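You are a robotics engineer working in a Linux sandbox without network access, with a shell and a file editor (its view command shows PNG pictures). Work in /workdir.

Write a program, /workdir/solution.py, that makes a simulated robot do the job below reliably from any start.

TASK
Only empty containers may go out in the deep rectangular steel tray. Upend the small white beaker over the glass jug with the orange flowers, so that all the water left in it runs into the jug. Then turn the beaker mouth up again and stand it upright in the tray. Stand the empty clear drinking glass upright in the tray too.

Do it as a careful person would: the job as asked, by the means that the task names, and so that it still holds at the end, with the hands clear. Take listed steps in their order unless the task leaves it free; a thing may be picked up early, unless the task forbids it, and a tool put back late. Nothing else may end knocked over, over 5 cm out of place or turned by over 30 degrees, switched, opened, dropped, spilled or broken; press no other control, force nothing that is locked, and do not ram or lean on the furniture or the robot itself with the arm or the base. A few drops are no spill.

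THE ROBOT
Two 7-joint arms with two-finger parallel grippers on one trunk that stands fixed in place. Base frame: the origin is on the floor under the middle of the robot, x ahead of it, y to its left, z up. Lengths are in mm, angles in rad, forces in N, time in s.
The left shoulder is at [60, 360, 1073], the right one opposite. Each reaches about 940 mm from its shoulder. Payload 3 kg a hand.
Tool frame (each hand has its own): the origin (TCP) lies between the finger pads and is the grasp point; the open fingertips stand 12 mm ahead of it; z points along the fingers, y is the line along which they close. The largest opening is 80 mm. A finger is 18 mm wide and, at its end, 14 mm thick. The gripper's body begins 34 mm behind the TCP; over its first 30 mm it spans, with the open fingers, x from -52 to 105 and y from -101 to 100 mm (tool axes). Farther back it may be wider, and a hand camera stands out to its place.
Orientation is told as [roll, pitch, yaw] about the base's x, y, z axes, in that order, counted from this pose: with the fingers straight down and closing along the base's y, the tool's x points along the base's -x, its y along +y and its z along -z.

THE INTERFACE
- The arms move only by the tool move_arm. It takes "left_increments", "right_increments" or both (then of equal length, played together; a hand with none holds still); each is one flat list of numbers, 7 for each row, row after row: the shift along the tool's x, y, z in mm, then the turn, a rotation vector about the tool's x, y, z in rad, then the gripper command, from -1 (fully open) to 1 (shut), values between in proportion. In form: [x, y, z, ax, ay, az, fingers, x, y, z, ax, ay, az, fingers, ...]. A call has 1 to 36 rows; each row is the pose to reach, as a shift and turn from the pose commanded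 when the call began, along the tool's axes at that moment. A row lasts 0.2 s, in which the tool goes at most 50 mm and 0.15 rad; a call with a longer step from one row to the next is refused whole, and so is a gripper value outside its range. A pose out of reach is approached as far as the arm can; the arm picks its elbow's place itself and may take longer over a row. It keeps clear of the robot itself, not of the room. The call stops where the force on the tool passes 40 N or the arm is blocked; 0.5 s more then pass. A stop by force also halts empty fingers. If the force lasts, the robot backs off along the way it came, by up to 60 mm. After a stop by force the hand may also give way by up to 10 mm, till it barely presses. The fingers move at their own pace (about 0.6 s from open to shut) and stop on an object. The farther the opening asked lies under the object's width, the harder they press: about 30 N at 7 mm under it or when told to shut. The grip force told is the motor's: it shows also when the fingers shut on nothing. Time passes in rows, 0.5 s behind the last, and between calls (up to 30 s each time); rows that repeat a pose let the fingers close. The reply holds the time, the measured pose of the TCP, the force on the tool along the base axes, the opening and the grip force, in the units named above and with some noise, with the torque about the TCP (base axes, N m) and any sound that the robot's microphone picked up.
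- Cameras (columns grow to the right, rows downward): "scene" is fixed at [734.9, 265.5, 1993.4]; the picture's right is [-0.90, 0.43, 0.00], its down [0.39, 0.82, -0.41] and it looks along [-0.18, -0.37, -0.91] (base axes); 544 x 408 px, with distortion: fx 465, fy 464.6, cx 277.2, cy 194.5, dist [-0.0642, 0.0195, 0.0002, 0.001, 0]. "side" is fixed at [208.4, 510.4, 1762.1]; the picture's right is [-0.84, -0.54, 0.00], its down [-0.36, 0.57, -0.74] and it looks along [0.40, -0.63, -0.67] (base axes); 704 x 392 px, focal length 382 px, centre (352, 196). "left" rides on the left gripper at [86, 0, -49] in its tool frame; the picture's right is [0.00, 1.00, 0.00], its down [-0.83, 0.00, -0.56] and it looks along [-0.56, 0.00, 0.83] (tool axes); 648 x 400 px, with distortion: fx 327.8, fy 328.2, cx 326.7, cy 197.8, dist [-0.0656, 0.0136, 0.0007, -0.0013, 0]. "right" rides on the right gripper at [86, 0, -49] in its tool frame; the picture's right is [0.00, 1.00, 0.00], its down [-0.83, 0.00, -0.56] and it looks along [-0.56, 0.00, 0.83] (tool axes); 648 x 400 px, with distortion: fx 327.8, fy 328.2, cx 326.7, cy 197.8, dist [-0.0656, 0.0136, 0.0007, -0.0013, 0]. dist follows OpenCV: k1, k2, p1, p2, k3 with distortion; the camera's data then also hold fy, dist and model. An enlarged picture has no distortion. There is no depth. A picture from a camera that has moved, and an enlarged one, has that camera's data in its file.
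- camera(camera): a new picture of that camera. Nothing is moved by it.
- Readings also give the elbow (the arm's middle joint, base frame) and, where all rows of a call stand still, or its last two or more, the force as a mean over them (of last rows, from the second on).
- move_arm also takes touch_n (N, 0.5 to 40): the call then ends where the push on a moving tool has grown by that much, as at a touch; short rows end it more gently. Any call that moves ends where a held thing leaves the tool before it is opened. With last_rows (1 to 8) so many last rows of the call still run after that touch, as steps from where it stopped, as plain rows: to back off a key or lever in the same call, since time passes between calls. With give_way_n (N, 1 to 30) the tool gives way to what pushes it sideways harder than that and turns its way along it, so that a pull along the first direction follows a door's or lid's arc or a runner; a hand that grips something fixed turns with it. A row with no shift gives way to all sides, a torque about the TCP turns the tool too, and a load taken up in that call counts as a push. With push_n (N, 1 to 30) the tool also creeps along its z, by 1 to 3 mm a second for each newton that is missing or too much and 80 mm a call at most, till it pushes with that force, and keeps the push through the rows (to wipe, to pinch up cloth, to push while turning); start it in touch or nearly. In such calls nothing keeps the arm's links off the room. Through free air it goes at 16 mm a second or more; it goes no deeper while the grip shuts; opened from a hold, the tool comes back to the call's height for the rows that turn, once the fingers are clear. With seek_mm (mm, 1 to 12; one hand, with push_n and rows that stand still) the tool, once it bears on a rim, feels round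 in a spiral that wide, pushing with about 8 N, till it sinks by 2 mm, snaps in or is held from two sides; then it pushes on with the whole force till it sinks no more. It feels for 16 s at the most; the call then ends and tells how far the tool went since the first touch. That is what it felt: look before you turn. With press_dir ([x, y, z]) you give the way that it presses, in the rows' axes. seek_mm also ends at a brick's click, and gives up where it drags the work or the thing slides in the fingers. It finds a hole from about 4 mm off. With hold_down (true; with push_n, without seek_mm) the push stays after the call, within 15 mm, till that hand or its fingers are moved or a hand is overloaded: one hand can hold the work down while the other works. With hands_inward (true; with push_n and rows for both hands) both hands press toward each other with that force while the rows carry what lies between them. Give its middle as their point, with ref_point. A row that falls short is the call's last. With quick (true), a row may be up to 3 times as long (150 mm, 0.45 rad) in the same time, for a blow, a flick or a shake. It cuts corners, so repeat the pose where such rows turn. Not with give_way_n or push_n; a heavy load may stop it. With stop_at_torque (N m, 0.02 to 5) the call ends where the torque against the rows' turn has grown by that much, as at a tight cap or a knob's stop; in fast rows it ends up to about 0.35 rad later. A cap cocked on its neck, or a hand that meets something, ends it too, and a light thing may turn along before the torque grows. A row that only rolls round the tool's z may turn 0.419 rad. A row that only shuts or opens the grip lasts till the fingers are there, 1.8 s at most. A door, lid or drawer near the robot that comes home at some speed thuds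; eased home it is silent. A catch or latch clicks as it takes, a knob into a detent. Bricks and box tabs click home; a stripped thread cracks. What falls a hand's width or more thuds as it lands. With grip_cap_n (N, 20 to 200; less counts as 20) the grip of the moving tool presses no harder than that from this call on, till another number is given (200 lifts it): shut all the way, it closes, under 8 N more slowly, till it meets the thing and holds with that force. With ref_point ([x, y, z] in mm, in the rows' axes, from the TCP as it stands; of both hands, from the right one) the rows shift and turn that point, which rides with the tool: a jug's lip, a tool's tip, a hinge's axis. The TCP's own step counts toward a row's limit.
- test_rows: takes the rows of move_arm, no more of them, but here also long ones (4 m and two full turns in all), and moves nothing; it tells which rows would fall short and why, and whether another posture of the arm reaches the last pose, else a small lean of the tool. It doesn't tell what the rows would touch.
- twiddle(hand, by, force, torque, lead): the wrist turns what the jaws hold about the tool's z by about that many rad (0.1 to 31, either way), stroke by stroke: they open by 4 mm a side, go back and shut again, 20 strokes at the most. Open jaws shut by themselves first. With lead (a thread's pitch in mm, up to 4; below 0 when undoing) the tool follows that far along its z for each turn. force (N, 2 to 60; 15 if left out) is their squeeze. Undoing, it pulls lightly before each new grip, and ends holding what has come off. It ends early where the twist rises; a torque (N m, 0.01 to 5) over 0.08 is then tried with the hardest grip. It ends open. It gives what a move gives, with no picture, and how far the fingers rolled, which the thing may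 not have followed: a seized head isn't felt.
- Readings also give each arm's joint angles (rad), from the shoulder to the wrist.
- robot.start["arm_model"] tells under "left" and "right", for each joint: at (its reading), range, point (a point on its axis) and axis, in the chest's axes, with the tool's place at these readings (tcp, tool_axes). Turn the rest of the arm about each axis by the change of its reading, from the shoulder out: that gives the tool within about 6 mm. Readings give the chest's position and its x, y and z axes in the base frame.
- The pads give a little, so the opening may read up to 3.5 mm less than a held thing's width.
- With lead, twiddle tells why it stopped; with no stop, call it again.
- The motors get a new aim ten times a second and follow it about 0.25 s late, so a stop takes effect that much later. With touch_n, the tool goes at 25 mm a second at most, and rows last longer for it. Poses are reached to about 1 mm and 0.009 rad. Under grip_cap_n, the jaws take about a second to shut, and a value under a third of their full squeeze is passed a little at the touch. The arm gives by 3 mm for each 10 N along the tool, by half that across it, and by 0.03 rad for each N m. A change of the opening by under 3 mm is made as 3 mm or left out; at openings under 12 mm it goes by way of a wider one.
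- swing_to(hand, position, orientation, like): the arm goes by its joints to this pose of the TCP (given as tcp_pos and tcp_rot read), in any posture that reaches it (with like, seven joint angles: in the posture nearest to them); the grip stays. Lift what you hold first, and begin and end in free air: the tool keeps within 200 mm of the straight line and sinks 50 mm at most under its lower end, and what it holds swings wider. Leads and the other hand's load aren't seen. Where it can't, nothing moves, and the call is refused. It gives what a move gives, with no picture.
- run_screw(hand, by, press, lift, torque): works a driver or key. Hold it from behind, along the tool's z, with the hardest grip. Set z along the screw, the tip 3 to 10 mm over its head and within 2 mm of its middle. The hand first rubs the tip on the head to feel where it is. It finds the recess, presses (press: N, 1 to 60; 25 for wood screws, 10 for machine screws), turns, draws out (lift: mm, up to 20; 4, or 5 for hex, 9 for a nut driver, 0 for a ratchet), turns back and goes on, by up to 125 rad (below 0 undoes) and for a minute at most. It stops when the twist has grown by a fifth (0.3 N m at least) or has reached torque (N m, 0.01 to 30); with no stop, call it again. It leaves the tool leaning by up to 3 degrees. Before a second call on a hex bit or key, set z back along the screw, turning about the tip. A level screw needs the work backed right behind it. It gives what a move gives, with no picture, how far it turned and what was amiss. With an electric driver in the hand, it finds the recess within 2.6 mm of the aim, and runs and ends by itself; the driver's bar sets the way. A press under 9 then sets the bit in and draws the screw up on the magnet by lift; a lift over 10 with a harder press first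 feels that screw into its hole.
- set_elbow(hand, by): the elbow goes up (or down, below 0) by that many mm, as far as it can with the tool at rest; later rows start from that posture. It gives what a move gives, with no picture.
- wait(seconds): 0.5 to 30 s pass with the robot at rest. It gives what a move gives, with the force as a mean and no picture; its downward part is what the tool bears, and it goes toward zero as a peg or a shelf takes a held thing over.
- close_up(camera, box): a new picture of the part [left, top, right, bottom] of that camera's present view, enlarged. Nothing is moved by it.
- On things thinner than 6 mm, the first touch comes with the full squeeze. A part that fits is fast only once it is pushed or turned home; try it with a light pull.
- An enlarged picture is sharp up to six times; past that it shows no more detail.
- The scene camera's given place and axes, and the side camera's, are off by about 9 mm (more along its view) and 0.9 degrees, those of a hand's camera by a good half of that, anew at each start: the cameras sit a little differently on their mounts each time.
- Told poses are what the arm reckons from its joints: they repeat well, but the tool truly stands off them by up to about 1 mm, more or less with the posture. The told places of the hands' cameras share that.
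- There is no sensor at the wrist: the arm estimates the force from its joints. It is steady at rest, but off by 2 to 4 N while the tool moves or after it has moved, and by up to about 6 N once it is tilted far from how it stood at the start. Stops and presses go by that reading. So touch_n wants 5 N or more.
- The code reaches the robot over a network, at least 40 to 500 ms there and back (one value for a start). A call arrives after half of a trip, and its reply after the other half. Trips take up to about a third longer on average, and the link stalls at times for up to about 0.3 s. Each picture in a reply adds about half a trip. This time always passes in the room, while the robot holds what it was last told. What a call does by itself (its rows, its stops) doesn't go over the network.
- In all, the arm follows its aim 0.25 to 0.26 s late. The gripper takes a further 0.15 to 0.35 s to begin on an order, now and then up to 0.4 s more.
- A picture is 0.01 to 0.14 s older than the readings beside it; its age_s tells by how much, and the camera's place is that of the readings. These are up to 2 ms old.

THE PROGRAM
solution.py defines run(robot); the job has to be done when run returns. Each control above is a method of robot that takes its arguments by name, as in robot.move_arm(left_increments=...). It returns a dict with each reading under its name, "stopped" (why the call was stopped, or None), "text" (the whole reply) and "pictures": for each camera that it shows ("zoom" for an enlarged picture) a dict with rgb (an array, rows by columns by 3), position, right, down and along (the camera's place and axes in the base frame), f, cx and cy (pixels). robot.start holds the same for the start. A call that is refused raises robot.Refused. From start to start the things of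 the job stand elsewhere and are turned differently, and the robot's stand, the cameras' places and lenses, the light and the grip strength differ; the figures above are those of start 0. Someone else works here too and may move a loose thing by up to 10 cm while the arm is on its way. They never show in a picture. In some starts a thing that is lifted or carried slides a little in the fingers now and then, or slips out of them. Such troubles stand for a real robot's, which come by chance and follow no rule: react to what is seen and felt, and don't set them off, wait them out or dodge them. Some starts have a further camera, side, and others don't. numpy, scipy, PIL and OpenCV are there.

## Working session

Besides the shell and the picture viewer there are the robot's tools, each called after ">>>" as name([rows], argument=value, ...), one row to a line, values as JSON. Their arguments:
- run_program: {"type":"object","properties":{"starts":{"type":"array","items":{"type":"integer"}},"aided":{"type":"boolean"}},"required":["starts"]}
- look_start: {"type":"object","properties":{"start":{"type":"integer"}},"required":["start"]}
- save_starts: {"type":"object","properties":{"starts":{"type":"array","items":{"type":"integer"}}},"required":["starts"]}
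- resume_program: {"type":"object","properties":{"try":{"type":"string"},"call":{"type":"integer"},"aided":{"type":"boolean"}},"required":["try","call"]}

Start 0 reads:
time_s: 0.0
left_tcp_pos: [354.4, 207.2, 1461.9]
left_tcp_rot: [0.002, 0.002, 0.0]
left_wrist_force: [0.0, 0.0, 0.0]
left_torque: [0.0, 0.0, 0.0]
left_gripper_width: 80.0
left_gripper_force: 0.0
left_joint angles: [0.283, -0.382, 0.119, 1.396, 0.051, 2.126, 0.419]
left_elbow: [17.1, 362.1, 1397.0]
right_tcp_pos: [381.5, -151.1, 1423.5]
right_tcp_rot: [0.003, 0.0, 0.0]
right_wrist_force: [0.0, 0.0, 0.0]
right_torque: [0.0, 0.0, 0.0]
right_gripper_width: 80.0
right_gripper_force: 0.1
right_joint angles: [0.309, -0.332, 0.183, 1.475, 0.068, 1.991, 0.51]
right_elbow: [31.2, -354.1, 1397.9]
chest position: [-0.1, -0.0, 1073.1]
chest axes: [[1.0, -0.0002, 0.0], [0.0002, 1.0, 0.0], [0.0, 0.0, 1.0]]
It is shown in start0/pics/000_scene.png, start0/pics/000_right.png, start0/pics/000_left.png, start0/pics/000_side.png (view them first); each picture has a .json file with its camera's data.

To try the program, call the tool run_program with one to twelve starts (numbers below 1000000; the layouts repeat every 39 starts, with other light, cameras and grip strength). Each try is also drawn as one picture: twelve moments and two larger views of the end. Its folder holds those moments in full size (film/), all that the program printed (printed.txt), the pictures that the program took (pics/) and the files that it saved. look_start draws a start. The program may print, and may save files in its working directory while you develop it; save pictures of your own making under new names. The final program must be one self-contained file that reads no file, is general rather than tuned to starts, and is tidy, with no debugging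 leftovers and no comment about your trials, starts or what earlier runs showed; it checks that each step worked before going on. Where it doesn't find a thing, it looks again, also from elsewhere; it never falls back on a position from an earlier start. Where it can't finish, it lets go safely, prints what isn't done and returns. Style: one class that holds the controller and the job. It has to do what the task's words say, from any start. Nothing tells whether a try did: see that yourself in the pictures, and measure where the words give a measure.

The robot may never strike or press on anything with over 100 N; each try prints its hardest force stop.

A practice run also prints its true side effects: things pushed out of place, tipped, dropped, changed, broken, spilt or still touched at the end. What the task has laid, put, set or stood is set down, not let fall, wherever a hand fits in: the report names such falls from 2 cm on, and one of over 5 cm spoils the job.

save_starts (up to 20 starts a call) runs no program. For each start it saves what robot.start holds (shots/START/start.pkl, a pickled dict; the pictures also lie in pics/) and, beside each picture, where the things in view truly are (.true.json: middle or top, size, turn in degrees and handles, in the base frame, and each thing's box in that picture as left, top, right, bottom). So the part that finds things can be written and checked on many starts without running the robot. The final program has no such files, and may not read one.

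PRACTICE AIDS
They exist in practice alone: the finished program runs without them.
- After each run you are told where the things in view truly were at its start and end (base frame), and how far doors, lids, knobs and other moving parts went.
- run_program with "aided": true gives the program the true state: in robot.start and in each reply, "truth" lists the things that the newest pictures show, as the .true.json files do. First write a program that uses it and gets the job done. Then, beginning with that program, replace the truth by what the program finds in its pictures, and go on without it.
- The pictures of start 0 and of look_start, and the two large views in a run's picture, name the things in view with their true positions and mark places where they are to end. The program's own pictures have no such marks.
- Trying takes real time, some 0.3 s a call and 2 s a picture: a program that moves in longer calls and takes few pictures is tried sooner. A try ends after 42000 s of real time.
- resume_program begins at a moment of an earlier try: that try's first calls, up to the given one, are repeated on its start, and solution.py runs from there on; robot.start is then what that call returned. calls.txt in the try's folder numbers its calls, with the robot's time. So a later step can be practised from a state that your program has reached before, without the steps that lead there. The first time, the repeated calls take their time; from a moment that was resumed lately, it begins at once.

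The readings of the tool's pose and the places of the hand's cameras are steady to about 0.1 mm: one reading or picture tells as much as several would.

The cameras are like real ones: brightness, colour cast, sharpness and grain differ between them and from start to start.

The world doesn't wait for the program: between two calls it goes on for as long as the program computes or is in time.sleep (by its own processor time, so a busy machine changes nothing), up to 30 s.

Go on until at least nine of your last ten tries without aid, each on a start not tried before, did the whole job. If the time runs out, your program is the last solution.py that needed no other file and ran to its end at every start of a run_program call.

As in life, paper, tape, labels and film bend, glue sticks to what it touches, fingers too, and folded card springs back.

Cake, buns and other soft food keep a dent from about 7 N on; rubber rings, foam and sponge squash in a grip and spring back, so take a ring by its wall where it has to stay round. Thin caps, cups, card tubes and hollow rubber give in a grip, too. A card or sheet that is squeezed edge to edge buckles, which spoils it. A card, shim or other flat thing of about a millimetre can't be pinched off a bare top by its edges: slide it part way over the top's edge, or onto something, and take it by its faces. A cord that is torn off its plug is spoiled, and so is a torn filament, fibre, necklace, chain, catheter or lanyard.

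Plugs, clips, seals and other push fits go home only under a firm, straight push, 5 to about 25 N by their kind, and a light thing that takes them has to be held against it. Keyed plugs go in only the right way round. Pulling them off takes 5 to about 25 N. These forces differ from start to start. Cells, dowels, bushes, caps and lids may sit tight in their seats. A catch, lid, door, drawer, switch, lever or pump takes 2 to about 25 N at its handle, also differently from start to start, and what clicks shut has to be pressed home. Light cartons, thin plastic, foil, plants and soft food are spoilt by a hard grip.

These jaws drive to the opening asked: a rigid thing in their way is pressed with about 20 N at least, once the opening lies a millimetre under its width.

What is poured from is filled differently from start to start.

```bash
cd /workdir && ls -laR . | head -60 && cat start0/pics/*.json
```

```text
.:
total 16
drwxr-xr-x  4 agent agent 4096 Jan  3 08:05 .
drwxr-xr-x 22 root  root  4096 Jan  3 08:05 ..
drwxr-xr-x  2 agent agent 4096 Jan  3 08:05 pics
drwxr-xr-x  3 agent agent 4096 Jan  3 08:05 start0

./pics:
total 8
drwxr-xr-x 2 agent agent 4096 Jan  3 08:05 .
drwxr-xr-x 4 agent agent 4096 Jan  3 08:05 ..

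./start0:
total 12
drwxr-xr-x 3 agent agent 4096 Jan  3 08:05 .
drwxr-xr-x 4 agent agent 4096 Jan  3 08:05 ..
drwxr-xr-x 2 agent agent 4096 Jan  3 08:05 pics

./start0/pics:
total 1524
drwxr-xr-x 2 agent agent   4096 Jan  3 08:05 .
drwxr-xr-x 3 agent agent   4096 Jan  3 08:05 ..
-rw-r--r-- 1 agent agent    270 Jan  1  1970 000_left.json
-rw-r--r-- 1 agent agent 349462 Jan  1  1970 000_left.png
-rw-r--r-- 1 agent agent    274 Jan  1  1970 000_right.json
-rw-r--r-- 1 agent agent 324454 Jan  1  1970 000_right.png
-rw-r--r-- 1 agent agent    273 Jan  1  1970 000_scene.json
-rw-r--r-- 1 agent agent 366042 Jan  1  1970 000_scene.png
-rw-r--r-- 1 agent agent    195 Jan  1  1970 000_side.json
-rw-r--r-- 1 agent agent 485262 Jan  1  1970 000_side.png
{"position": [269.3, 208.3, 1510.9], "right": [0.0008, 1.0, 0.0016], "down": [0.827, -0.0015, 0.5622], "along": [0.5622, 0.0008, -0.827], "f": 327.8, "cx": 326.7, "cy": 197.8, "fy": 328.2, "dist": [-0.0656, 0.0136, 0.0007, -0.0013, 0], "model": "radial", "age_s": 0.116}{"position": [296.2, -150.7, 1472.0], "right": [-0.0002, 1.0, 0.0043], "down": [0.8267, -0.0023, 0.5627], "along": [0.5627, 0.0036, -0.8267], "f": 327.8, "cx": 326.7, "cy": 197.8, "fy": 328.2, "dist": [-0.0656, 0.0136, 0.0007, -0.0013, 0], "model": "radial", "age_s": 0.087}{"position": [734.9, 265.5, 1993.4], "right": [-0.9022, 0.4313, 0.0], "down": [0.3939, 0.8239, -0.4075], "along": [-0.1758, -0.3676, -0.9132], "f": 465.0, "cx": 277.2, "cy": 194.5, "fy": 464.6, "dist": [-0.0642, 0.0195, 0.0002, 0.001, 0], "model": "radial", "age_s": 0.083}{"position": [208.4, 510.4, 1762.1], "right": [-0.844, -0.5363, 0.0], "down": [-0.3595, 0.5658, -0.742], "along": [0.3979, -0.6263, -0.6704], "f": 381.5, "cx": 352.0, "cy": 196.0, "age_s": 0.085}
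```

View /workdir/start0/pics/000_scene.png

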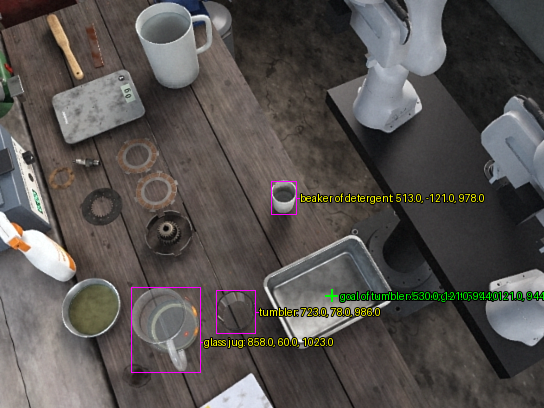

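View /workdir/start0/pics/000_side.png

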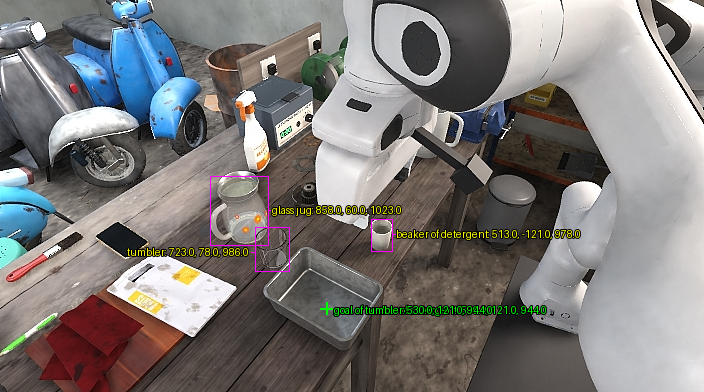

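View /workdir/start0/pics/000_left.png

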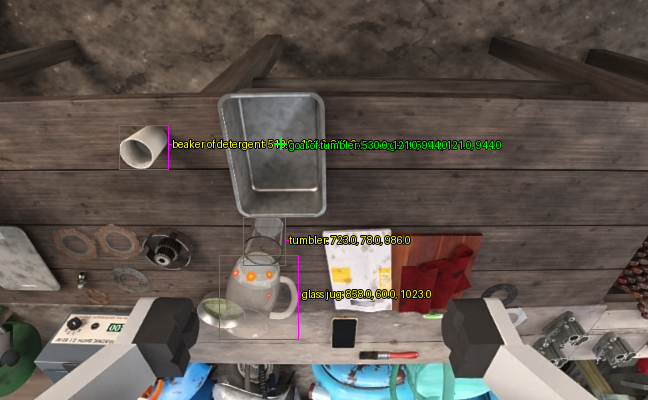

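View /workdir/start0/pics/000_right.png

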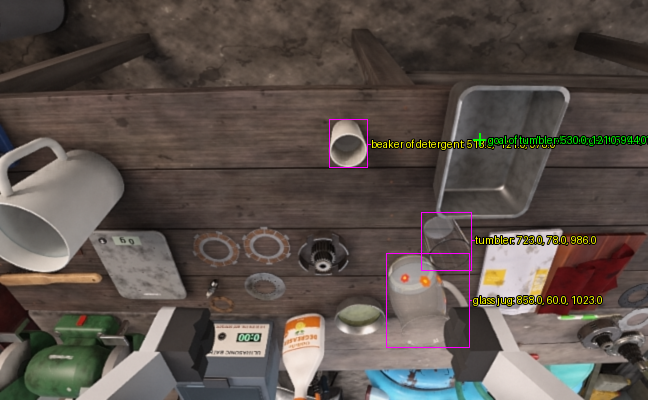

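>>> save_starts(starts=[0,1,2,3,4,5,6,7,8,9,10,11,12,13,14,15,16,17,18,19])

```text
shots/0: start.pkl, pics/000_scene.true.json, pics/000_right.true.json, pics/000_left.true.json, pics/000_side.true.json
shots/1: start.pkl, pics/000_scene.true.json, pics/000_right.true.json, pics/000_left.true.json, pics/000_side.true.json
shots/2: start.pkl, pics/000_scene.true.json, pics/000_right.true.json, pics/000_left.true.json, pics/000_side.true.json
shots/3: start.pkl, pics/000_scene.true.json, pics/000_right.true.json, pics/000_left.true.json, pics/000_side.true.json
shots/4: start.pkl, pics/000_scene.true.json, pics/000_right.true.json, pics/000_left.true.json, pics/000_side.true.json
shots/5: start.pkl, pics/000_scene.true.json, pics/000_right.true.json, pics/000_left.true.json, pics/000_side.true.json
shots/6: start.pkl, pics/000_scene.true.json, pics/000_right.true.json, pics/000_left.true.json, pics/000_side.true.json
shots/7: start.pkl, pics/000_scene.true.json, pics/000_right.true.json, pics/000_left.true.json, pics/000_side.true.json
shots/8: start.pkl, pics/000_scene.true.json, pics/000_right.true.json, pics/000_left.true.json, pics/000_side.true.json
shots/9: start.pkl, pics/000_scene.true.json, pics/000_right.true.json, pics/000_left.true.json, pics/000_side.true.json
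shots/10: start.pkl, pics/000_scene.true.json, pics/000_right.true.json, pics/000_left.true.json, pics/000_side.true.json
shots/11: start.pkl, pics/000_scene.true.json, pics/000_right.true.json, pics/000_left.true.json, pics/000_side.true.json
shots/12: start.pkl, pics/000_scene.true.json, pics/000_right.true.json, pics/000_left.true.json, pics/000_side.true.json
shots/13: start.pkl, pics/000_scene.true.json, pics/000_right.true.json, pics/000_left.true.json, pics/000_side.true.json
shots/14: start.pkl, pics/000_scene.true.json, pics/000_right.true.json, pics/000_left.true.json, pics/000_side.true.json
shots/15: start.pkl, pics/000_scene.true.json, pics/000_right.true.json, pics/000_left.true.json, pics/000_side.true.json
shots/16: start.pkl, pics/000_scene.true.json, pics/000_right.true.json, pics/000_left.true.json, pics/000_side.true.json
shots/17: start.pkl, pics/000_scene.true.json, pics/000_right.true.json, pics/000_left.true.json, pics/000_side.true.json
shots/18: start.pkl, pics/000_scene.true.json, pics/000_right.true.json, pics/000_left.true.json, pics/000_side.true.json
shots/19: start.pkl, pics/000_scene.true.json, pics/000_right.true.json, pics/000_left.true.json, pics/000_side.true.json
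```

```bash
cd /workdir && ls shots shots/0 shots/0/pics; cat shots/0/pics/*.true.json; nproc; free -g; python3 -c "import cv2,scipy,numpy,sys;print(cv2.__version__,scipy.__version__,numpy.__version__,sys.version)"; pip list 2>/dev/null
```

```text
shots:
0
1
10
11
12
13
14
15
16
17
18
19
2
3
4
5
6
7
8
9

shots/0:
pics
start.pkl

shots/0/pics:
000_left.json
000_left.png
000_left.true.json
000_right.json
000_right.png
000_right.true.json
000_scene.json
000_scene.png
000_scene.true.json
000_side.json
000_side.png
000_side.true.json
{"time_s": 0.0, "things": [{"name": "beaker of detergent", "centre": [513.0, -121.0, 978.0], "size": [58.0, 57.0, 75.0], "yaw": 5.0, "tilt": 0, "foot_top_z": [940.0, 1015.0], "box": [119, 125, 168, 169]}, {"name": "glass jug", "centre": [858.0, 60.0, 1023.0], "size": [167.0, 119.0, 166.0], "yaw": -93.0, "tilt": 0, "foot_top_z": [940.0, 1106.0], "handles": [[863.0, 133.0, 1035.0]], "box": [219, 255, 298, 339]}, {"name": "wash tray", "top": [530.0, 121.0, 944.0], "size": [208.0, 138.0], "yaw": -179.0}, {"name": "tumbler", "centre": [723.0, 78.0, 986.0], "size": [80.0, 78.0, 92.0], "yaw": 164.0, "tilt": 0, "foot_top_z": [940.0, 1032.0], "box": [243, 217, 285, 265]}]}{"time_s": 0.0, "things": [{"name": "beaker of detergent", "centre": [513.0, -121.0, 978.0], "size": [58.0, 57.0, 75.0], "yaw": 5.0, "tilt": 0, "foot_top_z": [940.0, 1015.0], "box": [329, 119, 367, 167]}, {"name": "glass jug", "centre": [858.0, 60.0, 1023.0], "size": [167.0, 119.0, 166.0], "yaw": -93.0, "tilt": 0, "foot_top_z": [940.0, 1106.0], "handles": [[863.0, 133.0, 1035.0]], "box": [386, 253, 469, 347]}, {"name": "wash tray", "top": [530.0, 121.0, 944.0], "size": [208.0, 138.0], "yaw": -179.0}, {"name": "tumbler", "centre": [723.0, 78.0, 986.0], "size": [80.0, 78.0, 92.0], "yaw":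 164.0, "tilt": 0, "foot_top_z": [940.0, 1032.0], "box": [421, 212, 471, 270]}]}{"time_s": 0.0, "things": [{"name": "beaker of detergent", "centre": [513.0, -121.0, 978.0], "size": [58.0, 57.0, 75.0], "yaw": 5.0, "tilt": 0, "foot_top_z": [940.0, 1015.0], "box": [271, 181, 296, 214]}, {"name": "glass jug", "centre": [858.0, 60.0, 1023.0], "size": [167.0, 119.0, 166.0], "yaw": -93.0, "tilt": 0, "foot_top_z": [940.0, 1106.0], "handles": [[863.0, 133.0, 1035.0]], "box": [131, 287, 200, 372]}, {"name": "wash tray", "top": [530.0, 121.0, 944.0], "size": [208.0, 138.0], "yaw": -179.0}, {"name": "tumbler", "centre": [723.0, 78.0, 986.0], "size": [80.0, 78.0, 92.0], "yaw": 164.0, "tilt": 0, "foot_top_z": [940.0, 1032.0], "box": [216, 290, 255, 333]}]}{"time_s": 0.0, "things": [{"name": "beaker of detergent", "centre": [513.0, -121.0, 978.0], "size": [58.0, 57.0, 75.0], "yaw": 5.0, "tilt": 0, "foot_top_z": [940.0, 1015.0], "box": [371, 219, 392, 251]}, {"name": "glass jug", "centre": [858.0, 60.0, 1023.0], "size": [167.0, 119.0, 166.0], "yaw": -93.0, "tilt": 0, "foot_top_z": [940.0, 1106.0], "handles": [[863.0, 133.0, 1035.0]], "box": [210, 176, 268, 245]}, {"name": "wash tray", "top": [530.0, 121.0, 944.0], "size": [208.0, 138.0], "yaw": -179.0}, {"name": "tumbler", "centre": [723.0, 78.0, 986.0], "size": [80.0, 78.0, 92.0], "yaw": 164.0, "tilt": 0, "foot_top_z": [940.0, 1032.0], "box": [255, 227, 289, 271]}]}2
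               total        used        free      shared  buff/cache   available
Mem:               3           0           3           0           0           3
Swap:              0           0           0
4.12.0 1.16.1 2.3.5 3.13.15 (main, Aug  5 2026, 12:25:43) [GCC 15.3.0]
```

>>> save_starts(starts=[20,21,22,23,24,25,26,27,28,29,30,31,32,33,34,35,36,37,38,39])

```text
shots/20: start.pkl, pics/000_scene.true.json, pics/000_right.true.json, pics/000_left.true.json, pics/000_side.true.json
shots/21: start.pkl, pics/000_scene.true.json, pics/000_right.true.json, pics/000_left.true.json, pics/000_side.true.json
shots/22: start.pkl, pics/000_scene.true.json, pics/000_right.true.json, pics/000_left.true.json, pics/000_side.true.json
shots/23: start.pkl, pics/000_scene.true.json, pics/000_right.true.json, pics/000_left.true.json, pics/000_side.true.json
shots/24: start.pkl, pics/000_scene.true.json, pics/000_right.true.json, pics/000_left.true.json, pics/000_side.true.json
shots/25: start.pkl, pics/000_scene.true.json, pics/000_right.true.json, pics/000_left.true.json, pics/000_side.true.json
shots/26: start.pkl, pics/000_scene.true.json, pics/000_right.true.json, pics/000_left.true.json, pics/000_side.true.json
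shots/27: start.pkl, pics/000_scene.true.json, pics/000_right.true.json, pics/000_left.true.json, pics/000_side.true.json
shots/28: start.pkl, pics/000_scene.true.json, pics/000_right.true.json, pics/000_left.true.json, pics/000_side.true.json
shots/29: start.pkl, pics/000_scene.true.json, pics/000_right.true.json, pics/000_left.true.json, pics/000_side.true.json
shots/30: start.pkl, pics/000_scene.true.json, pics/000_right.true.json, pics/000_left.true.json, pics/000_side.true.json
shots/31: start.pkl, pics/000_scene.true.json, pics/000_right.true.json, pics/000_left.true.json, pics/000_side.true.json
shots/32: start.pkl, pics/000_scene.true.json, pics/000_right.true.json, pics/000_left.true.json, pics/000_side.true.json
shots/33: start.pkl, pics/000_scene.true.json, pics/000_right.true.json, pics/000_left.true.json, pics/000_side.true.json
shots/34: start.pkl, pics/000_scene.true.json, pics/000_right.true.json, pics/000_left.true.json, pics/000_side.true.json
shots/35: start.pkl, pics/000_scene.true.json, pics/000_right.true.json, pics/000_left.true.json, pics/000_side.true.json
shots/36: start.pkl, pics/000_scene.true.json, pics/000_right.true.json, pics/000_left.true.json, pics/000_side.true.json
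shots/37: start.pkl, pics/000_scene.true.json, pics/000_right.true.json, pics/000_left.true.json, pics/000_side.true.json
shots/38: start.pkl, pics/000_scene.true.json, pics/000_right.true.json, pics/000_left.true.json, pics/000_side.true.json
shots/39: start.pkl, pics/000_scene.true.json, pics/000_right.true.json, pics/000_left.true.json, pics/000_side.true.json
```

```bash
cd /workdir && cat > summ.py <<'E'
import json,glob,pickle,sys,os
for s in sorted(map(int,os.listdir('shots'))):
    th={}
    for f in glob.glob(f'shots/{s}/pics/*.true.json'):
        for t in json.load(open(f))['things']: th.setdefault(t['name'],t)
    d=pickle.load(open(f'shots/{s}/start.pkl','rb'))
    print(s,list(d['pictures']),d['left_tcp_pos'],d['right_tcp_pos'],d['chest position'] if 'chest position' in d else '')
    for n,t in sorted(th.items()):
        print('   ',n,t.get('centre',t.get('top')),t['size'],t['yaw'],t.get('foot_top_z'),t.get('handles',''))
E
python3 summ.py; python3 -c "
import pickle
d=pickle.load(open('/workdir/shots/0/start.pkl','rb'))
for k,v in d.items():
    if k!='pictures': print(k,v)
print({k:(v if k!='rgb' else v.shape) for k,v in d['pictures']['left'].items()})
"
```

```text
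0 ['scene', 'right', 'left', 'side'] [354.4, 207.2, 1461.9] [381.5, -151.1, 1423.5] [-0.1, -0.0, 1073.1]
    beaker of detergent [513.0, -121.0, 978.0] [58.0, 57.0, 75.0] 5.0 [940.0, 1015.0] 
    glass jug [858.0, 60.0, 1023.0] [167.0, 119.0, 166.0] -93.0 [940.0, 1106.0] [[863.0, 133.0, 1035.0]]
    tumbler [723.0, 78.0, 986.0] [80.0, 78.0, 92.0] 164.0 [940.0, 1032.0] 
    wash tray [530.0, 121.0, 944.0] [208.0, 138.0] -179.0 None 
1 ['scene', 'right', 'left', 'side'] [339.4, 230.9, 1471.5] [314.3, -121.0, 1474.5] [-0.2, 0.1, 1072.9]
    beaker of detergent [529.0, -200.0, 978.0] [58.0, 57.0, 75.0] 139.0 [940.0, 1015.0] 
    glass jug [870.0, 62.0, 1023.0] [167.0, 119.0, 166.0] -90.0 [940.0, 1106.0] [[870.0, 135.0, 1035.0]]
    tumbler [589.0, 355.0, 986.0] [80.0, 78.0, 92.0] 108.0 [940.0, 1032.0] 
    wash tray [665.0, 88.0, 944.0] [208.0, 138.0] 5.0 None 
2 ['scene', 'right', 'left', 'side'] [434.0, 217.6, 1431.3] [386.2, -141.4, 1409.0] [0.1, 0.1, 1073.0]
    beaker of detergent [551.0, -336.0, 978.0] [58.0, 57.0, 75.0] -168.0 [940.0, 1015.0] 
    glass jug [878.0, 1.0, 1023.0] [167.0, 119.0, 166.0] -79.0 [940.0, 1106.0] [[864.0, 72.0, 1035.0]]
    tumbler [688.0, 321.0, 986.0] [80.0, 78.0, 92.0] 159.0 [940.0, 1032.0] 
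    wash tray [622.0, 46.0, 944.0] [208.0, 138.0] 87.0 None 
3 ['scene', 'right', 'left', 'side'] [385.1, 142.2, 1427.5] [466.4, -133.1, 1356.2] [0.1, -0.1, 1073.0]
    beaker of detergent [632.0, -277.0, 978.0] [58.0, 57.0, 75.0] 47.0 [940.0, 1015.0] 
    glass jug [862.0, 123.0, 1023.0] [167.0, 119.0, 166.0] -173.0 [940.0, 1106.0] [[934.0, 132.0, 1035.0]]
    steel wash tray [625.0, 6.0, 977.0] [230.0, 160.0, 75.0] -8.0 [940.0, 1015.0] 
    tumbler [555.0, 280.0, 986.0] [80.0, 78.0, 92.0] 151.0 [940.0, 1032.0] 
    wash tray [625.0, 6.0, 944.0] [208.0, 138.0] -8.0 None 
4 ['scene', 'right', 'left', 'side'] [367.8, 182.6, 1450.9] [401.3, -87.6, 1407.6] [0.1, 0.0, 1073.0]
    beaker of detergent [576.0, -209.0, 978.0] [58.0, 57.0, 75.0] -80.0 [940.0, 1015.0] 
    glass jug [890.0, 46.0, 1023.0] [167.0, 119.0, 166.0] 106.0 [940.0, 1106.0] [[910.0, -24.0, 1035.0]]
    tumbler [590.0, 329.0, 986.0] [80.0, 78.0, 92.0] -114.0 [940.0, 1032.0] 
    wash tray [626.0, 50.0, 944.0] [208.0, 138.0] 126.0 None 
5 ['scene', 'right', 'left', 'side'] [394.1, 117.3, 1400.7] [471.6, -263.8, 1376.1] [-0.0, -0.1, 1072.7]
    beaker of detergent [562.0, -405.0, 978.0] [58.0, 57.0, 75.0] -8.0 [940.0, 1015.0] 
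    glass jug [855.0, -31.0, 1023.0] [167.0, 119.0, 166.0] 177.0 [940.0, 1106.0] [[928.0, -35.0, 1035.0]]
    tumbler [572.0, 276.0, 986.0] [80.0, 78.0, 92.0] -67.0 [940.0, 1032.0] 
    wash tray [581.0, -74.0, 944.0] [208.0, 138.0] -169.0 None 
6 ['scene', 'right', 'left', 'side'] [436.8, 210.1, 1428.3] [374.5, -168.8, 1432.8] [-0.0, 0.2, 1072.9]
    beaker of detergent [493.0, -241.0, 978.0] [58.0, 57.0, 75.0] -91.0 [940.0, 1015.0] 
    glass jug [855.0, -11.0, 1023.0] [167.0, 119.0, 166.0] 178.0 [940.0, 1106.0] [[928.0, -14.0, 1035.0]]
    tumbler [434.0, 245.0, 986.0] [80.0, 78.0, 92.0] 122.0 [940.0, 1032.0] 
    wash tray [529.0, -48.0, 944.0] [208.0, 138.0] 48.0 None 
7 ['scene', 'right', 'left', 'side'] [325.4, 83.7, 1425.0] [436.9, -209.7, 1394.4] [-0.2, -0.0, 1073.0]
    beaker of detergent [488.0, -368.0, 978.0] [58.0, 57.0, 75.0] -159.0 [940.0, 1015.0] 
    glass jug [753.0, 49.0, 1023.0] [167.0, 119.0, 166.0] -79.0 [940.0, 1106.0] [[739.0, 120.0, 1035.0]]
    steel wash tray [492.0, -183.0, 977.0] [230.0, 160.0, 75.0] -89.0 [940.0, 1015.0] 
    tumbler [534.0, 371.0, 986.0] [80.0, 78.0, 92.0] -29.0 [940.0, 1032.0] 
    wash tray [492.0, -183.0, 944.0] [208.0, 138.0] -89.0 None 
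8 ['scene', 'right', 'left', 'side'] [400.8, 274.0, 1420.7] [322.6, -92.7, 1436.3] [-0.1, 0.0, 1073.0]
    beaker of detergent [498.0, -159.0, 978.0] [58.0, 57.0, 75.0] 67.0 [940.0, 1015.0] 
    glass jug [858.0, -12.0, 1023.0] [167.0, 119.0, 166.0] 91.0 [940.0, 1106.0] [[859.0, -85.0, 1035.0]]
    tumbler [590.0, 410.0, 986.0] [80.0, 78.0, 92.0] -37.0 [940.0, 1032.0] 
    wash tray [551.0, 66.0, 944.0] [208.0, 138.0] -165.0 None 
9 ['scene', 'right', 'left', 'side'] [378.4, 159.3, 1429.3] [302.7, -145.5, 1471.4] [-0.1, -0.0, 1073.2]
    beaker of detergent [534.0, -327.0, 978.0] [58.0, 57.0, 75.0] -44.0 [940.0, 1015.0] 
    glass jug [855.0, 22.0, 1023.0] [167.0, 119.0, 166.0] 93.0 [940.0, 1106.0] [[859.0, -51.0, 1035.0]]
    tumbler [517.0, 251.0, 986.0] [80.0, 78.0, 92.0] 102.0 [940.0, 1032.0] 
    wash tray [590.0, -28.0, 944.0] [208.0, 138.0] 170.0 None 
10 ['scene', 'right', 'left', 'side'] [393.4, 117.2, 1428.5] [442.1, -199.2, 1405.4] [0.1, -0.1, 1072.9]
    beaker of detergent [540.0, -101.0, 978.0] [58.0, 57.0, 75.0] 5.0 [940.0, 1015.0] 
    glass jug [910.0, -45.0, 1023.0] [167.0, 119.0, 166.0] 88.0 [940.0, 1106.0] [[908.0, -118.0, 1035.0]]
    tumbler [558.0, 120.0, 986.0] [80.0, 78.0, 92.0] -108.0 [940.0, 1032.0] 
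    wash tray [740.0, -50.0, 944.0] [208.0, 138.0] -92.0 None 
11 ['scene', 'right', 'left', 'side'] [453.3, 171.1, 1387.7] [367.3, -183.2, 1451.5] [0.1, -0.0, 1072.9]
    beaker of detergent [665.0, -355.0, 978.0] [58.0, 57.0, 75.0] 151.0 [940.0, 1015.0] 
    glass jug [834.0, 55.0, 1023.0] [167.0, 119.0, 166.0] 14.0 [940.0, 1106.0] [[764.0, 38.0, 1035.0]]
    tumbler [563.0, 343.0, 986.0] [80.0, 78.0, 92.0] 149.0 [940.0, 1032.0] 
    wash tray [575.0, -41.0, 944.0] [208.0, 138.0] 5.0 None 
12 ['scene', 'right', 'left', 'side'] [373.2, 172.5, 1435.7] [323.5, -90.6, 1441.8] [-0.3, 0.0, 1073.1]
    beaker of detergent [634.0, -303.0, 978.0] [58.0, 57.0, 75.0] -172.0 [940.0, 1015.0] 
    glass jug [891.0, 13.0, 1023.0] [167.0, 119.0, 166.0] -95.0 [940.0, 1106.0] [[898.0, 86.0, 1035.0]]
    tumbler [638.0, 358.0, 986.0] [80.0, 78.0, 92.0] -81.0 [940.0, 1032.0] 
    wash tray [629.0, 91.0, 944.0] [208.0, 138.0] 13.0 None 
13 ['scene', 'right', 'left', 'side'] [315.1, 116.7, 1462.8] [442.7, -197.1, 1405.9] [0.1, -0.1, 1073.0]
    beaker of detergent [574.0, -278.0, 978.0] [58.0, 57.0, 75.0] -1.0 [940.0, 1015.0] 
    glass jug [883.0, 24.0, 1023.0] [167.0, 119.0, 166.0] -179.0 [940.0, 1106.0] [[956.0, 26.0, 1035.0]]
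    tumbler [486.0, 197.0, 986.0] [80.0, 78.0, 92.0] 67.0 [940.0, 1032.0] 
    wash tray [538.0, -90.0, 944.0] [208.0, 138.0] 20.0 None 
14 ['scene', 'right', 'left', 'side'] [328.3, 71.7, 1444.1] [303.6, -144.0, 1464.4] [-0.0, 0.1, 1073.1]
    beaker of detergent [347.0, -156.0, 978.0] [58.0, 57.0, 75.0] 84.0 [940.0, 1015.0] 
    glass jug [867.0, -17.0, 1023.0] [167.0, 119.0, 166.0] 178.0 [940.0, 1106.0] [[940.0, -19.0, 1035.0]]
    tumbler [350.0, 65.0, 986.0] [80.0, 78.0, 92.0] -32.0 [940.0, 1032.0] 
    wash tray [526.0, -101.0, 944.0] [208.0, 138.0] 178.0 None 
15 ['scene', 'right', 'left', 'side'] [420.1, 242.7, 1399.3] [442.6, -200.0, 1407.4] [-0.1, -0.0, 1073.0]
    beaker of detergent [550.0, -248.0, 978.0] [58.0, 57.0, 75.0] 90.0 [940.0, 1015.0] 
    glass jug [870.0, 12.0, 1023.0] [167.0, 119.0, 166.0] -90.0 [940.0, 1106.0] [[870.0, 85.0, 1035.0]]
    tumbler [477.0, 291.0, 986.0] [80.0, 78.0, 92.0] 176.0 [940.0, 1032.0] 
    wash tray [577.0, 69.0, 944.0] [208.0, 138.0] 26.0 None 
16 ['scene', 'right', 'left', 'side'] [426.4, 231.5, 1419.9] [308.5, -134.3, 1456.5] [-0.1, 0.1, 1073.0]
    beaker of detergent [370.0, -279.0, 978.0] [58.0, 57.0, 75.0] -121.0 [940.0, 1015.0] 
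    glass jug [767.0, 92.0, 1023.0] [167.0, 119.0, 166.0] 179.0 [940.0, 1106.0] [[840.0, 91.0, 1035.0]]
    tumbler [457.0, 219.0, 986.0] [80.0, 78.0, 92.0] -171.0 [940.0, 1032.0] 
    wash tray [461.0, 17.0, 944.0] [208.0, 138.0] 84.0 None 
17 ['scene', 'right', 'left', 'side'] [336.0, 237.1, 1474.3] [318.6, -104.6, 1464.6] [0.0, -0.0, 1072.9]
    beaker of detergent [587.0, -142.0, 978.0] [58.0, 57.0, 75.0] 170.0 [940.0, 1015.0] 
    glass jug [898.0, 37.0, 1023.0] [167.0, 119.0, 166.0] -175.0 [940.0, 1106.0] [[971.0, 43.0, 1035.0]]
    tumbler [527.0, 375.0, 986.0] [80.0, 78.0, 92.0] 155.0 [940.0, 1032.0] 
    wash tray [518.0, 45.0, 944.0] [208.0, 138.0] 79.0 None 
18 ['scene', 'right', 'left', 'side'] [329.0, 67.8, 1432.6] [435.5, -273.8, 1436.6] [-0.1, 0.1, 1073.0]
    beaker of detergent [553.0, -451.0, 978.0] [58.0, 57.0, 75.0] 117.0 [940.0, 1015.0] 
    glass jug [846.0, -94.0, 1023.0] [167.0, 119.0, 166.0] -35.0 [940.0, 1106.0] [[786.0, -52.0, 1035.0]]
    tumbler [559.0, 330.0, 986.0] [80.0, 78.0, 92.0] 131.0 [940.0, 1032.0] 
    wash tray [591.0, -53.0, 944.0] [208.0, 138.0] 65.0 None 
19 ['scene', 'right', 'left', 'side'] [437.1, 212.3, 1409.5] [316.3, -113.2, 1463.9] [-0.2, -0.0, 1073.2]
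    beaker of detergent [675.0, -214.0, 978.0] [58.0, 57.0, 75.0] 137.0 [940.0, 1015.0] 
    glass jug [920.0, 62.0, 1023.0] [167.0, 119.0, 166.0] -90.0 [940.0, 1106.0] [[920.0, 135.0, 1035.0]]
    tumbler [553.0, 310.0, 986.0] [80.0, 78.0, 92.0] 127.0 [940.0, 1032.0] 
    wash tray [694.0, 41.0, 944.0] [208.0, 138.0] 166.0 None 
20 ['scene', 'right', 'left', 'side'] [317.2, 111.5, 1439.9] [300.5, -151.7, 1477.8] [0.1, -0.1, 1073.0]
    beaker of detergent [367.0, -318.0, 978.0] [58.0, 57.0, 75.0] -62.0 [940.0, 1015.0] 
    glass jug [817.0, 15.0, 1023.0] [167.0, 119.0, 166.0] -11.0 [940.0, 1106.0] [[746.0, 29.0, 1035.0]]
    tumbler [469.0, 164.0, 986.0] [80.0, 78.0, 92.0] -27.0 [940.0, 1032.0] 
    wash tray [466.0, -25.0, 944.0] [208.0, 138.0] 9.0 None 
21 ['scene', 'right', 'left', 'side'] [331.1, 59.2, 1422.6] [361.6, -194.2, 1461.9] [-0.0, -0.0, 1073.0]
    beaker of detergent [502.0, -401.0, 978.0] [58.0, 57.0, 75.0] -11.0 [940.0, 1015.0] 
    glass jug [884.0, -3.0, 1023.0] [167.0, 119.0, 166.0] 175.0 [940.0, 1106.0] [[957.0, -10.0, 1035.0]]
    tumbler [506.0, 218.0, 986.0] [80.0, 78.0, 92.0] -110.0 [940.0, 1032.0] 
    wash tray [579.0, -129.0, 944.0] [208.0, 138.0] -36.0 None 
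22 ['scene', 'right', 'left', 'side'] [466.1, 244.1, 1416.8] [468.9, -124.2, 1356.0] [0.0, -0.1, 1073.2]
    beaker of detergent [449.0, -368.0, 978.0] [58.0, 57.0, 75.0] -82.0 [940.0, 1015.0] 
    empty clutch basket [640.0, -165.0, 966.0] [110.0, 110.0, 53.0] -90.0 [940.0, 993.0] 
    glass jug [903.0, 105.0, 1023.0] [167.0, 119.0, 166.0] 13.0 [940.0, 1106.0] [[833.0, 88.0, 1035.0]]
    steel wash tray [486.0, 50.0, 977.0] [230.0, 160.0, 75.0] -62.0 [940.0, 1015.0] 
    tumbler [457.0, 364.0, 986.0] [80.0, 78.0, 92.0] -52.0 [940.0, 1032.0] 
    wash tray [486.0, 50.0, 944.0] [208.0, 138.0] -62.0 None 
23 ['scene', 'right', 'left', 'side'] [365.9, 185.2, 1442.6] [320.9, -95.3, 1463.0] [0.1, -0.1, 1072.9]
    beaker of detergent [690.0, -19.0, 978.0] [58.0, 57.0, 75.0] 134.0 [940.0, 1015.0] 
    glass jug [837.0, 23.0, 1023.0] [167.0, 119.0, 166.0] 171.0 [940.0, 1106.0] [[909.0, 12.0, 1035.0]]
    tumbler [621.0, 316.0, 986.0] [80.0, 78.0, 92.0] 34.0 [940.0, 1032.0] 
    wash tray [517.0, 101.0, 944.0] [208.0, 138.0] 94.0 None 
24 ['scene', 'right', 'left', 'side'] [378.7, 159.4, 1424.0] [462.1, -148.0, 1396.4] [-0.0, 0.1, 1072.9]
    beaker of detergent [480.0, -247.0, 978.0] [58.0, 57.0, 75.0] 158.0 [940.0, 1015.0] 
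    glass jug [798.0, 72.0, 1023.0] [167.0, 119.0, 166.0] 174.0 [940.0, 1106.0] [[870.0, 64.0, 1035.0]]
    steel wash tray [516.0, -46.0, 977.0] [230.0, 160.0, 75.0] 91.0 [940.0, 1015.0] 
    tumbler [598.0, 253.0, 986.0] [80.0, 78.0, 92.0] -150.0 [940.0, 1032.0] 
    wash tray [516.0, -46.0, 944.0] [208.0, 138.0] 91.0 None 
25 ['scene', 'right', 'left', 'side'] [372.2, 311.9, 1455.7] [405.9, -60.9, 1386.3] [-0.0, 0.2, 1073.0]
    beaker of detergent [542.0, -225.0, 978.0] [58.0, 57.0, 75.0] -111.0 [940.0, 1015.0] 
    glass jug [776.0, 24.0, 1023.0] [167.0, 119.0, 166.0] -108.0 [940.0, 1106.0] [[798.0, 94.0, 1035.0]]
    tumbler [511.0, 474.0, 986.0] [80.0, 78.0, 92.0] 7.0 [940.0, 1032.0] 
    wash tray [478.0, 183.0, 944.0] [208.0, 138.0] 70.0 None 
26 ['scene', 'right', 'left', 'side'] [455.1, 167.9, 1397.6] [315.8, -114.2, 1443.9] [-0.1, -0.0, 1073.1]
    beaker of detergent [603.0, -374.0, 978.0] [58.0, 57.0, 75.0] 112.0 [940.0, 1015.0] 
    glass jug [882.0, -48.0, 1023.0] [167.0, 119.0, 166.0] 169.0 [940.0, 1106.0] [[953.0, -62.0, 1035.0]]
    tumbler [648.0, 313.0, 986.0] [80.0, 78.0, 92.0] -111.0 [940.0, 1032.0] 
    wash tray [622.0, 26.0, 944.0] [208.0, 138.0] -60.0 None 
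27 ['scene', 'right', 'left', 'side'] [399.4, 94.8, 1406.8] [401.8, -272.1, 1433.1] [0.0, -0.1, 1073.1]
    beaker of detergent [350.0, -318.0, 978.0] [58.0, 57.0, 75.0] 134.0 [940.0, 1015.0] 
    glass jug [848.0, -52.0, 1023.0] [167.0, 119.0, 166.0] 158.0 [940.0, 1106.0] [[915.0, -79.0, 1035.0]]
    tumbler [392.0, 331.0, 986.0] [80.0, 78.0, 92.0] -23.0 [940.0, 1032.0] 
    wash tray [407.0, -115.0, 944.0] [208.0, 138.0] -94.0 None 
28 ['scene', 'right', 'left', 'side'] [470.6, 399.3, 1406.6] [327.4, -72.1, 1434.3] [-0.1, -0.0, 1073.1]
    beaker of detergent [737.0, 36.0, 978.0] [58.0, 57.0, 75.0] -115.0 [940.0, 1015.0] 
    glass jug [882.0, 122.0, 1023.0] [167.0, 119.0, 166.0] -178.0 [940.0, 1106.0] [[955.0, 125.0, 1035.0]]
    tumbler [505.0, 394.0, 986.0] [80.0, 78.0, 92.0] 124.0 [940.0, 1032.0] 
    wash tray [515.0, 95.0, 944.0] [208.0, 138.0] 95.0 None 
29 ['scene', 'right', 'left', 'side'] [307.5, 134.7, 1472.4] [422.5, -238.4, 1403.3] [-0.1, -0.1, 1072.9]
    beaker of detergent [648.0, -393.0, 978.0] [58.0, 57.0, 75.0] -137.0 [940.0, 1015.0] 
    glass jug [797.0, -38.0, 1023.0] [167.0, 119.0, 166.0] -7.0 [940.0, 1106.0] [[725.0, -29.0, 1035.0]]
    tumbler [506.0, 289.0, 986.0] [80.0, 78.0, 92.0] -56.0 [940.0, 1032.0] 
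    wash tray [545.0, 3.0, 944.0] [208.0, 138.0] 17.0 None 
30 ['scene', 'right', 'left', 'side'] [459.8, 155.4, 1389.0] [452.5, -174.8, 1356.3] [0.1, 0.0, 1073.1]
    beaker of detergent [693.0, -386.0, 978.0] [58.0, 57.0, 75.0] -34.0 [940.0, 1015.0] 
    glass jug [909.0, -32.0, 1023.0] [167.0, 119.0, 166.0] -96.0 [940.0, 1106.0] [[917.0, 40.0, 1035.0]]
    steel wash tray [618.0, -44.0, 977.0] [230.0, 160.0, 75.0] 102.0 [940.0, 1015.0] 
    tumbler [605.0, 413.0, 986.0] [80.0, 78.0, 92.0] -94.0 [940.0, 1032.0] 
    wash tray [618.0, -44.0, 944.0] [208.0, 138.0] 102.0 None 
31 ['scene', 'right', 'left', 'side'] [408.4, 45.0, 1383.1] [279.1, -187.2, 1483.4] [-0.1, -0.0, 1072.9]
    beaker of detergent [500.0, -401.0, 978.0] [58.0, 57.0, 75.0] -160.0 [940.0, 1015.0] 
    glass jug [787.0, -26.0, 1023.0] [167.0, 119.0, 166.0] -94.0 [940.0, 1106.0] [[792.0, 47.0, 1035.0]]
    tumbler [480.0, 233.0, 986.0] [80.0, 78.0, 92.0] 77.0 [940.0, 1032.0] 
    wash tray [500.0, -190.0, 944.0] [208.0, 138.0] 148.0 None 
32 ['scene', 'right', 'left', 'side'] [360.6, 195.5, 1447.1] [332.1, -47.6, 1405.7] [0.1, -0.2, 1072.9]
    beaker of detergent [612.0, -103.0, 978.0] [58.0, 57.0, 75.0] 147.0 [940.0, 1015.0] 
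    glass jug [897.0, 106.0, 1023.0] [167.0, 119.0, 166.0] -97.0 [940.0, 1106.0] [[905.0, 178.0, 1035.0]]
    tumbler [531.0, 369.0, 986.0] [80.0, 78.0, 92.0] 90.0 [940.0, 1032.0] 
    wash tray [607.0, 97.0, 944.0] [208.0, 138.0] -71.0 None 
33 ['scene', 'right', 'left', 'side'] [313.1, 121.6, 1474.4] [460.8, -259.1, 1416.8] [0.1, -0.0, 1073.1]
    beaker of detergent [514.0, -307.0, 978.0] [58.0, 57.0, 75.0] -6.0 [940.0, 1015.0] 
    glass jug [814.0, -17.0, 1023.0] [167.0, 119.0, 166.0] 4.0 [940.0, 1106.0] [[741.0, -22.0, 1035.0]]
    tumbler [489.0, 143.0, 986.0] [80.0, 78.0, 92.0] -8.0 [940.0, 1032.0] 
    wash tray [564.0, -89.0, 944.0] [208.0, 138.0] -10.0 None 
34 ['scene', 'right', 'left', 'side'] [385.8, 293.5, 1432.2] [333.0, -44.5, 1416.7] [-0.0, 0.2, 1073.0]
    beaker of detergent [512.0, -134.0, 978.0] [58.0, 57.0, 75.0] 73.0 [940.0, 1015.0] 
    glass jug [829.0, 86.0, 1023.0] [167.0, 119.0, 166.0] -169.0 [940.0, 1106.0] [[900.0, 100.0, 1035.0]]
    tumbler [453.0, 358.0, 986.0] [80.0, 78.0, 92.0] -31.0 [940.0, 1032.0] 
    wash tray [497.0, 105.0, 944.0] [208.0, 138.0] -116.0 None 
35 ['scene', 'right', 'left', 'side'] [535.9, 191.0, 1356.2] [427.5, -230.2, 1429.5] [0.2, -0.2, 1073.0]
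    beaker of detergent [515.0, -284.0, 978.0] [58.0, 57.0, 75.0] -76.0 [940.0, 1015.0] 
    glass jug [870.0, 12.0, 1023.0] [167.0, 119.0, 166.0] -90.0 [940.0, 1106.0] [[870.0, 85.0, 1035.0]]
    tumbler [573.0, 265.0, 986.0] [80.0, 78.0, 92.0] 8.0 [940.0, 1032.0] 
    wash tray [552.0, -94.0, 944.0] [208.0, 138.0] -91.0 None 
36 ['scene', 'right', 'left', 'side'] [399.8, 91.5, 1410.1] [449.4, -374.7, 1403.3] [0.1, 0.1, 1073.1]
    beaker of detergent [357.0, -271.0, 978.0] [58.0, 57.0, 75.0] -131.0 [940.0, 1015.0] 
    glass jug [632.0, -112.0, 1023.0] [167.0, 119.0, 166.0] -62.0 [940.0, 1106.0] [[598.0, -48.0, 1035.0]]
    tumbler [317.0, 165.0, 986.0] [80.0, 78.0, 92.0] -21.0 [940.0, 1032.0] 
    wash tray [388.0, -118.0, 944.0] [208.0, 138.0] 180.0 None 
37 ['scene', 'right', 'left', 'side'] [301.5, 279.4, 1482.3] [333.5, -40.0, 1431.3] [-0.1, 0.0, 1073.0]
    beaker of detergent [478.0, -44.0, 978.0] [58.0, 57.0, 75.0] 154.0 [940.0, 1015.0] 
    glass jug [904.0, 95.0, 1023.0] [167.0, 119.0, 166.0] -174.0 [940.0, 1106.0] [[977.0, 102.0, 1035.0]]
    tumbler [512.0, 443.0, 986.0] [80.0, 78.0, 92.0] 25.0 [940.0, 1032.0] 
    wash tray [583.0, 195.0, 944.0] [208.0, 138.0] 18.0 None 
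38 ['scene', 'right', 'left', 'side'] [370.1, 177.8, 1436.7] [403.6, -73.6, 1395.5] [0.1, 0.2, 1072.9]
    beaker of detergent [524.0, -35.0, 978.0] [58.0, 57.0, 75.0] -3.0 [940.0, 1015.0] 
    glass jug [899.0, -20.0, 1023.0] [167.0, 119.0, 166.0] 91.0 [940.0, 1106.0] [[900.0, -93.0, 1035.0]]
    tumbler [598.0, 411.0, 986.0] [80.0, 78.0, 92.0] -121.0 [940.0, 1032.0] 
    wash tray [700.0, 20.0, 944.0] [208.0, 138.0] -90.0 None 
39 ['scene', 'right', 'left', 'side'] [298.2, 154.8, 1477.4] [394.4, -112.6, 1399.2] [-0.0, -0.0, 1073.2]
    beaker of detergent [513.0, -121.0, 978.0] [58.0, 57.0, 75.0] 5.0 [940.0, 1015.0] 
    glass jug [858.0, 60.0, 1023.0] [167.0, 119.0, 166.0] -93.0 [940.0, 1106.0] [[863.0, 133.0, 1035.0]]
    tumbler [723.0, 78.0, 986.0] [80.0, 78.0, 92.0] 164.0 [940.0, 1032.0] 
    wash tray [530.0, 121.0, 944.0] [208.0, 138.0] -179.0 None 
stopped None
text time_s: 0.0
left_tcp_pos: [354.4, 207.2, 1461.9]
left_tcp_rot: [0.002, 0.002, 0.0]
left_wrist_force: [0.0, 0.0, 0.0]
left_torque: [0.0, 0.0, 0.0]
left_gripper_width: 80.0
left_gripper_force: 0.0
left_joint angles: [0.283, -0.382, 0.119, 1.396, 0.051, 2.126, 0.419]
left_elbow: [17.1, 362.1, 1397.0]
right_tcp_pos: [381.5, -151.1, 1423.5]
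right_tcp_rot: [0.003, 0.0, 0.0]
right_wrist_force: [0.0, 0.0, 0.0]
right_torque: [0.0, 0.0, 0.0]
right_gripper_width: 80.0
right_gripper_force: 0.1
right_joint angles: [0.309, -0.332, 0.183, 1.475, 0.068, 1.991, 0.51]
right_elbow: [31.2, -354.1, 1397.9]
chest position: [-0.1, -0.0, 1073.1]
chest axes: [[1.0, -0.0002, 0.0], [0.0002, 1.0, 0.0], [0.0, 0.0, 1.0]]
time_s 0.0
left_tcp_pos [354.4, 207.2, 1461.9]
left_tcp_rot [0.002, 0.002, 0.0]
left_wrist_force [0.0, 0.0, 0.0]
left_torque [0.0, 0.0, 0.0]
left_gripper_width 80.0
left_gripper_force 0.0
left_joint angles [0.283, -0.382, 0.119, 1.396, 0.051, 2.126, 0.419]
left_elbow [17.1, 362.1, 1397.0]
right_tcp_pos [381.5, -151.1, 1423.5]
right_tcp_rot [0.003, 0.0, 0.0]
right_wrist_force [0.0, 0.0, 0.0]
right_torque [0.0, 0.0, 0.0]
right_gripper_width 80.0
right_gripper_force 0.1
right_joint angles [0.309, -0.332, 0.183, 1.475, 0.068, 1.991, 0.51]
right_elbow [31.2, -354.1, 1397.9]
chest position [-0.1, -0.0, 1073.1]
chest axes [[1.0, -0.0002, 0.0], [0.0002, 1.0, 0.0], [0.0, 0.0, 1.0]]
arm_model {'left': {'at': [0.28274, -0.38188, 0.11816, 1.39591, 0.05114, 2.12581, 0.4194], 'range': [[-2.86234, 2.86234], [-1.72788, 1.72788], [-2.86234, 2.86234], [0.10472, 3.03687], [-2.86234, 2.86234], [-0.57596, 3.12414], [-3.64774, 2.07694]], 'point': [[60.0, 360.0, 0.0], [60.0, 360.0, 0.0], [-53.1, 392.9, 293.2], [17.2, 362.3, 323.8], [274.1, 243.0, 595.8], [274.1, 243.0, 595.8], [354.4, 207.2, 488.7]], 'axis': [[0.0, 0.0, -1.0], [0.2791, 0.9603, 0.0], [0.3579, -0.104, -0.9279], [0.3822, 0.923, 0.044], [-0.7767, 0.3467, -0.5259], [0.4073, 0.9133, 0.0005], [0.0009, -0.0009, 1.0]], 'slides': [False, False, False, False, False, False, False], 'tcp': [354.3, 207.3, 388.7], 'tool_axes': [[-1.0, 0.0002, 0.0009], [0.0002, 1.0, 0.0009], [-0.0009, 0.0009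, -1.0]]}, 'right': {'at': [0.30945, -0.33126, 0.18256, 1.47515, 0.06789, 1.99072, 0.50911], 'range': [[-2.86234, 2.86234], [-1.72788, 1.72788], [-2.86234, 2.86234], [0.10472, 3.03687], [-2.86234, 2.86234], [-0.57596, 3.12414], [-3.64774, 2.07694]], 'point': [[60.0, -360.0, 0.0], [60.0, -360.0, 0.0], [-37.9, -391.3, 298.8], [30.6, -353.7, 325.2], [304.7, -194.7, 557.3], [304.7, -194.7, 557.3], [381.4, -151.4, 450.4]], 'axis': [[0.0, 0.0, 1.0], [-0.3045, 0.9525, 0.0], [-0.3098, -0.0991, 0.9456], [-0.463, 0.8844, -0.0591], [0.797, 0.4446, 0.4088], [-0.4882, 0.8727, 0.0028], [-0.0003, 0.0031, -1.0]], 'slides': [False, False, False, False, False, False, False], 'tcp': [381.4, -151.1, 350.4], 'tool_axes': [[-1.0, -0.0009, 0.0003], [-0.0009, 1.0, 0.0031], [-0.0003, 0.0031, -1.0]]}}
{'position': array([ 269.3,  208.3, 1510.9]), 'right': array([8.0e-04, 1.0e+00, 1.6e-03]), 'down': array([ 0.827 , -0.0015,  0.5622]), 'along': array([ 5.622e-01,  8.000e-04, -8.270e-01]), 'f': 327.8, 'cx': 326.7, 'cy': 197.8, 'fy': 328.2, 'dist': array([-0.0656,  0.0136,  0.0007, -0.0013,  0.    ]), 'model': 'radial', 'age_s': 0.116, 'rgb': (400, 648, 3)}
```

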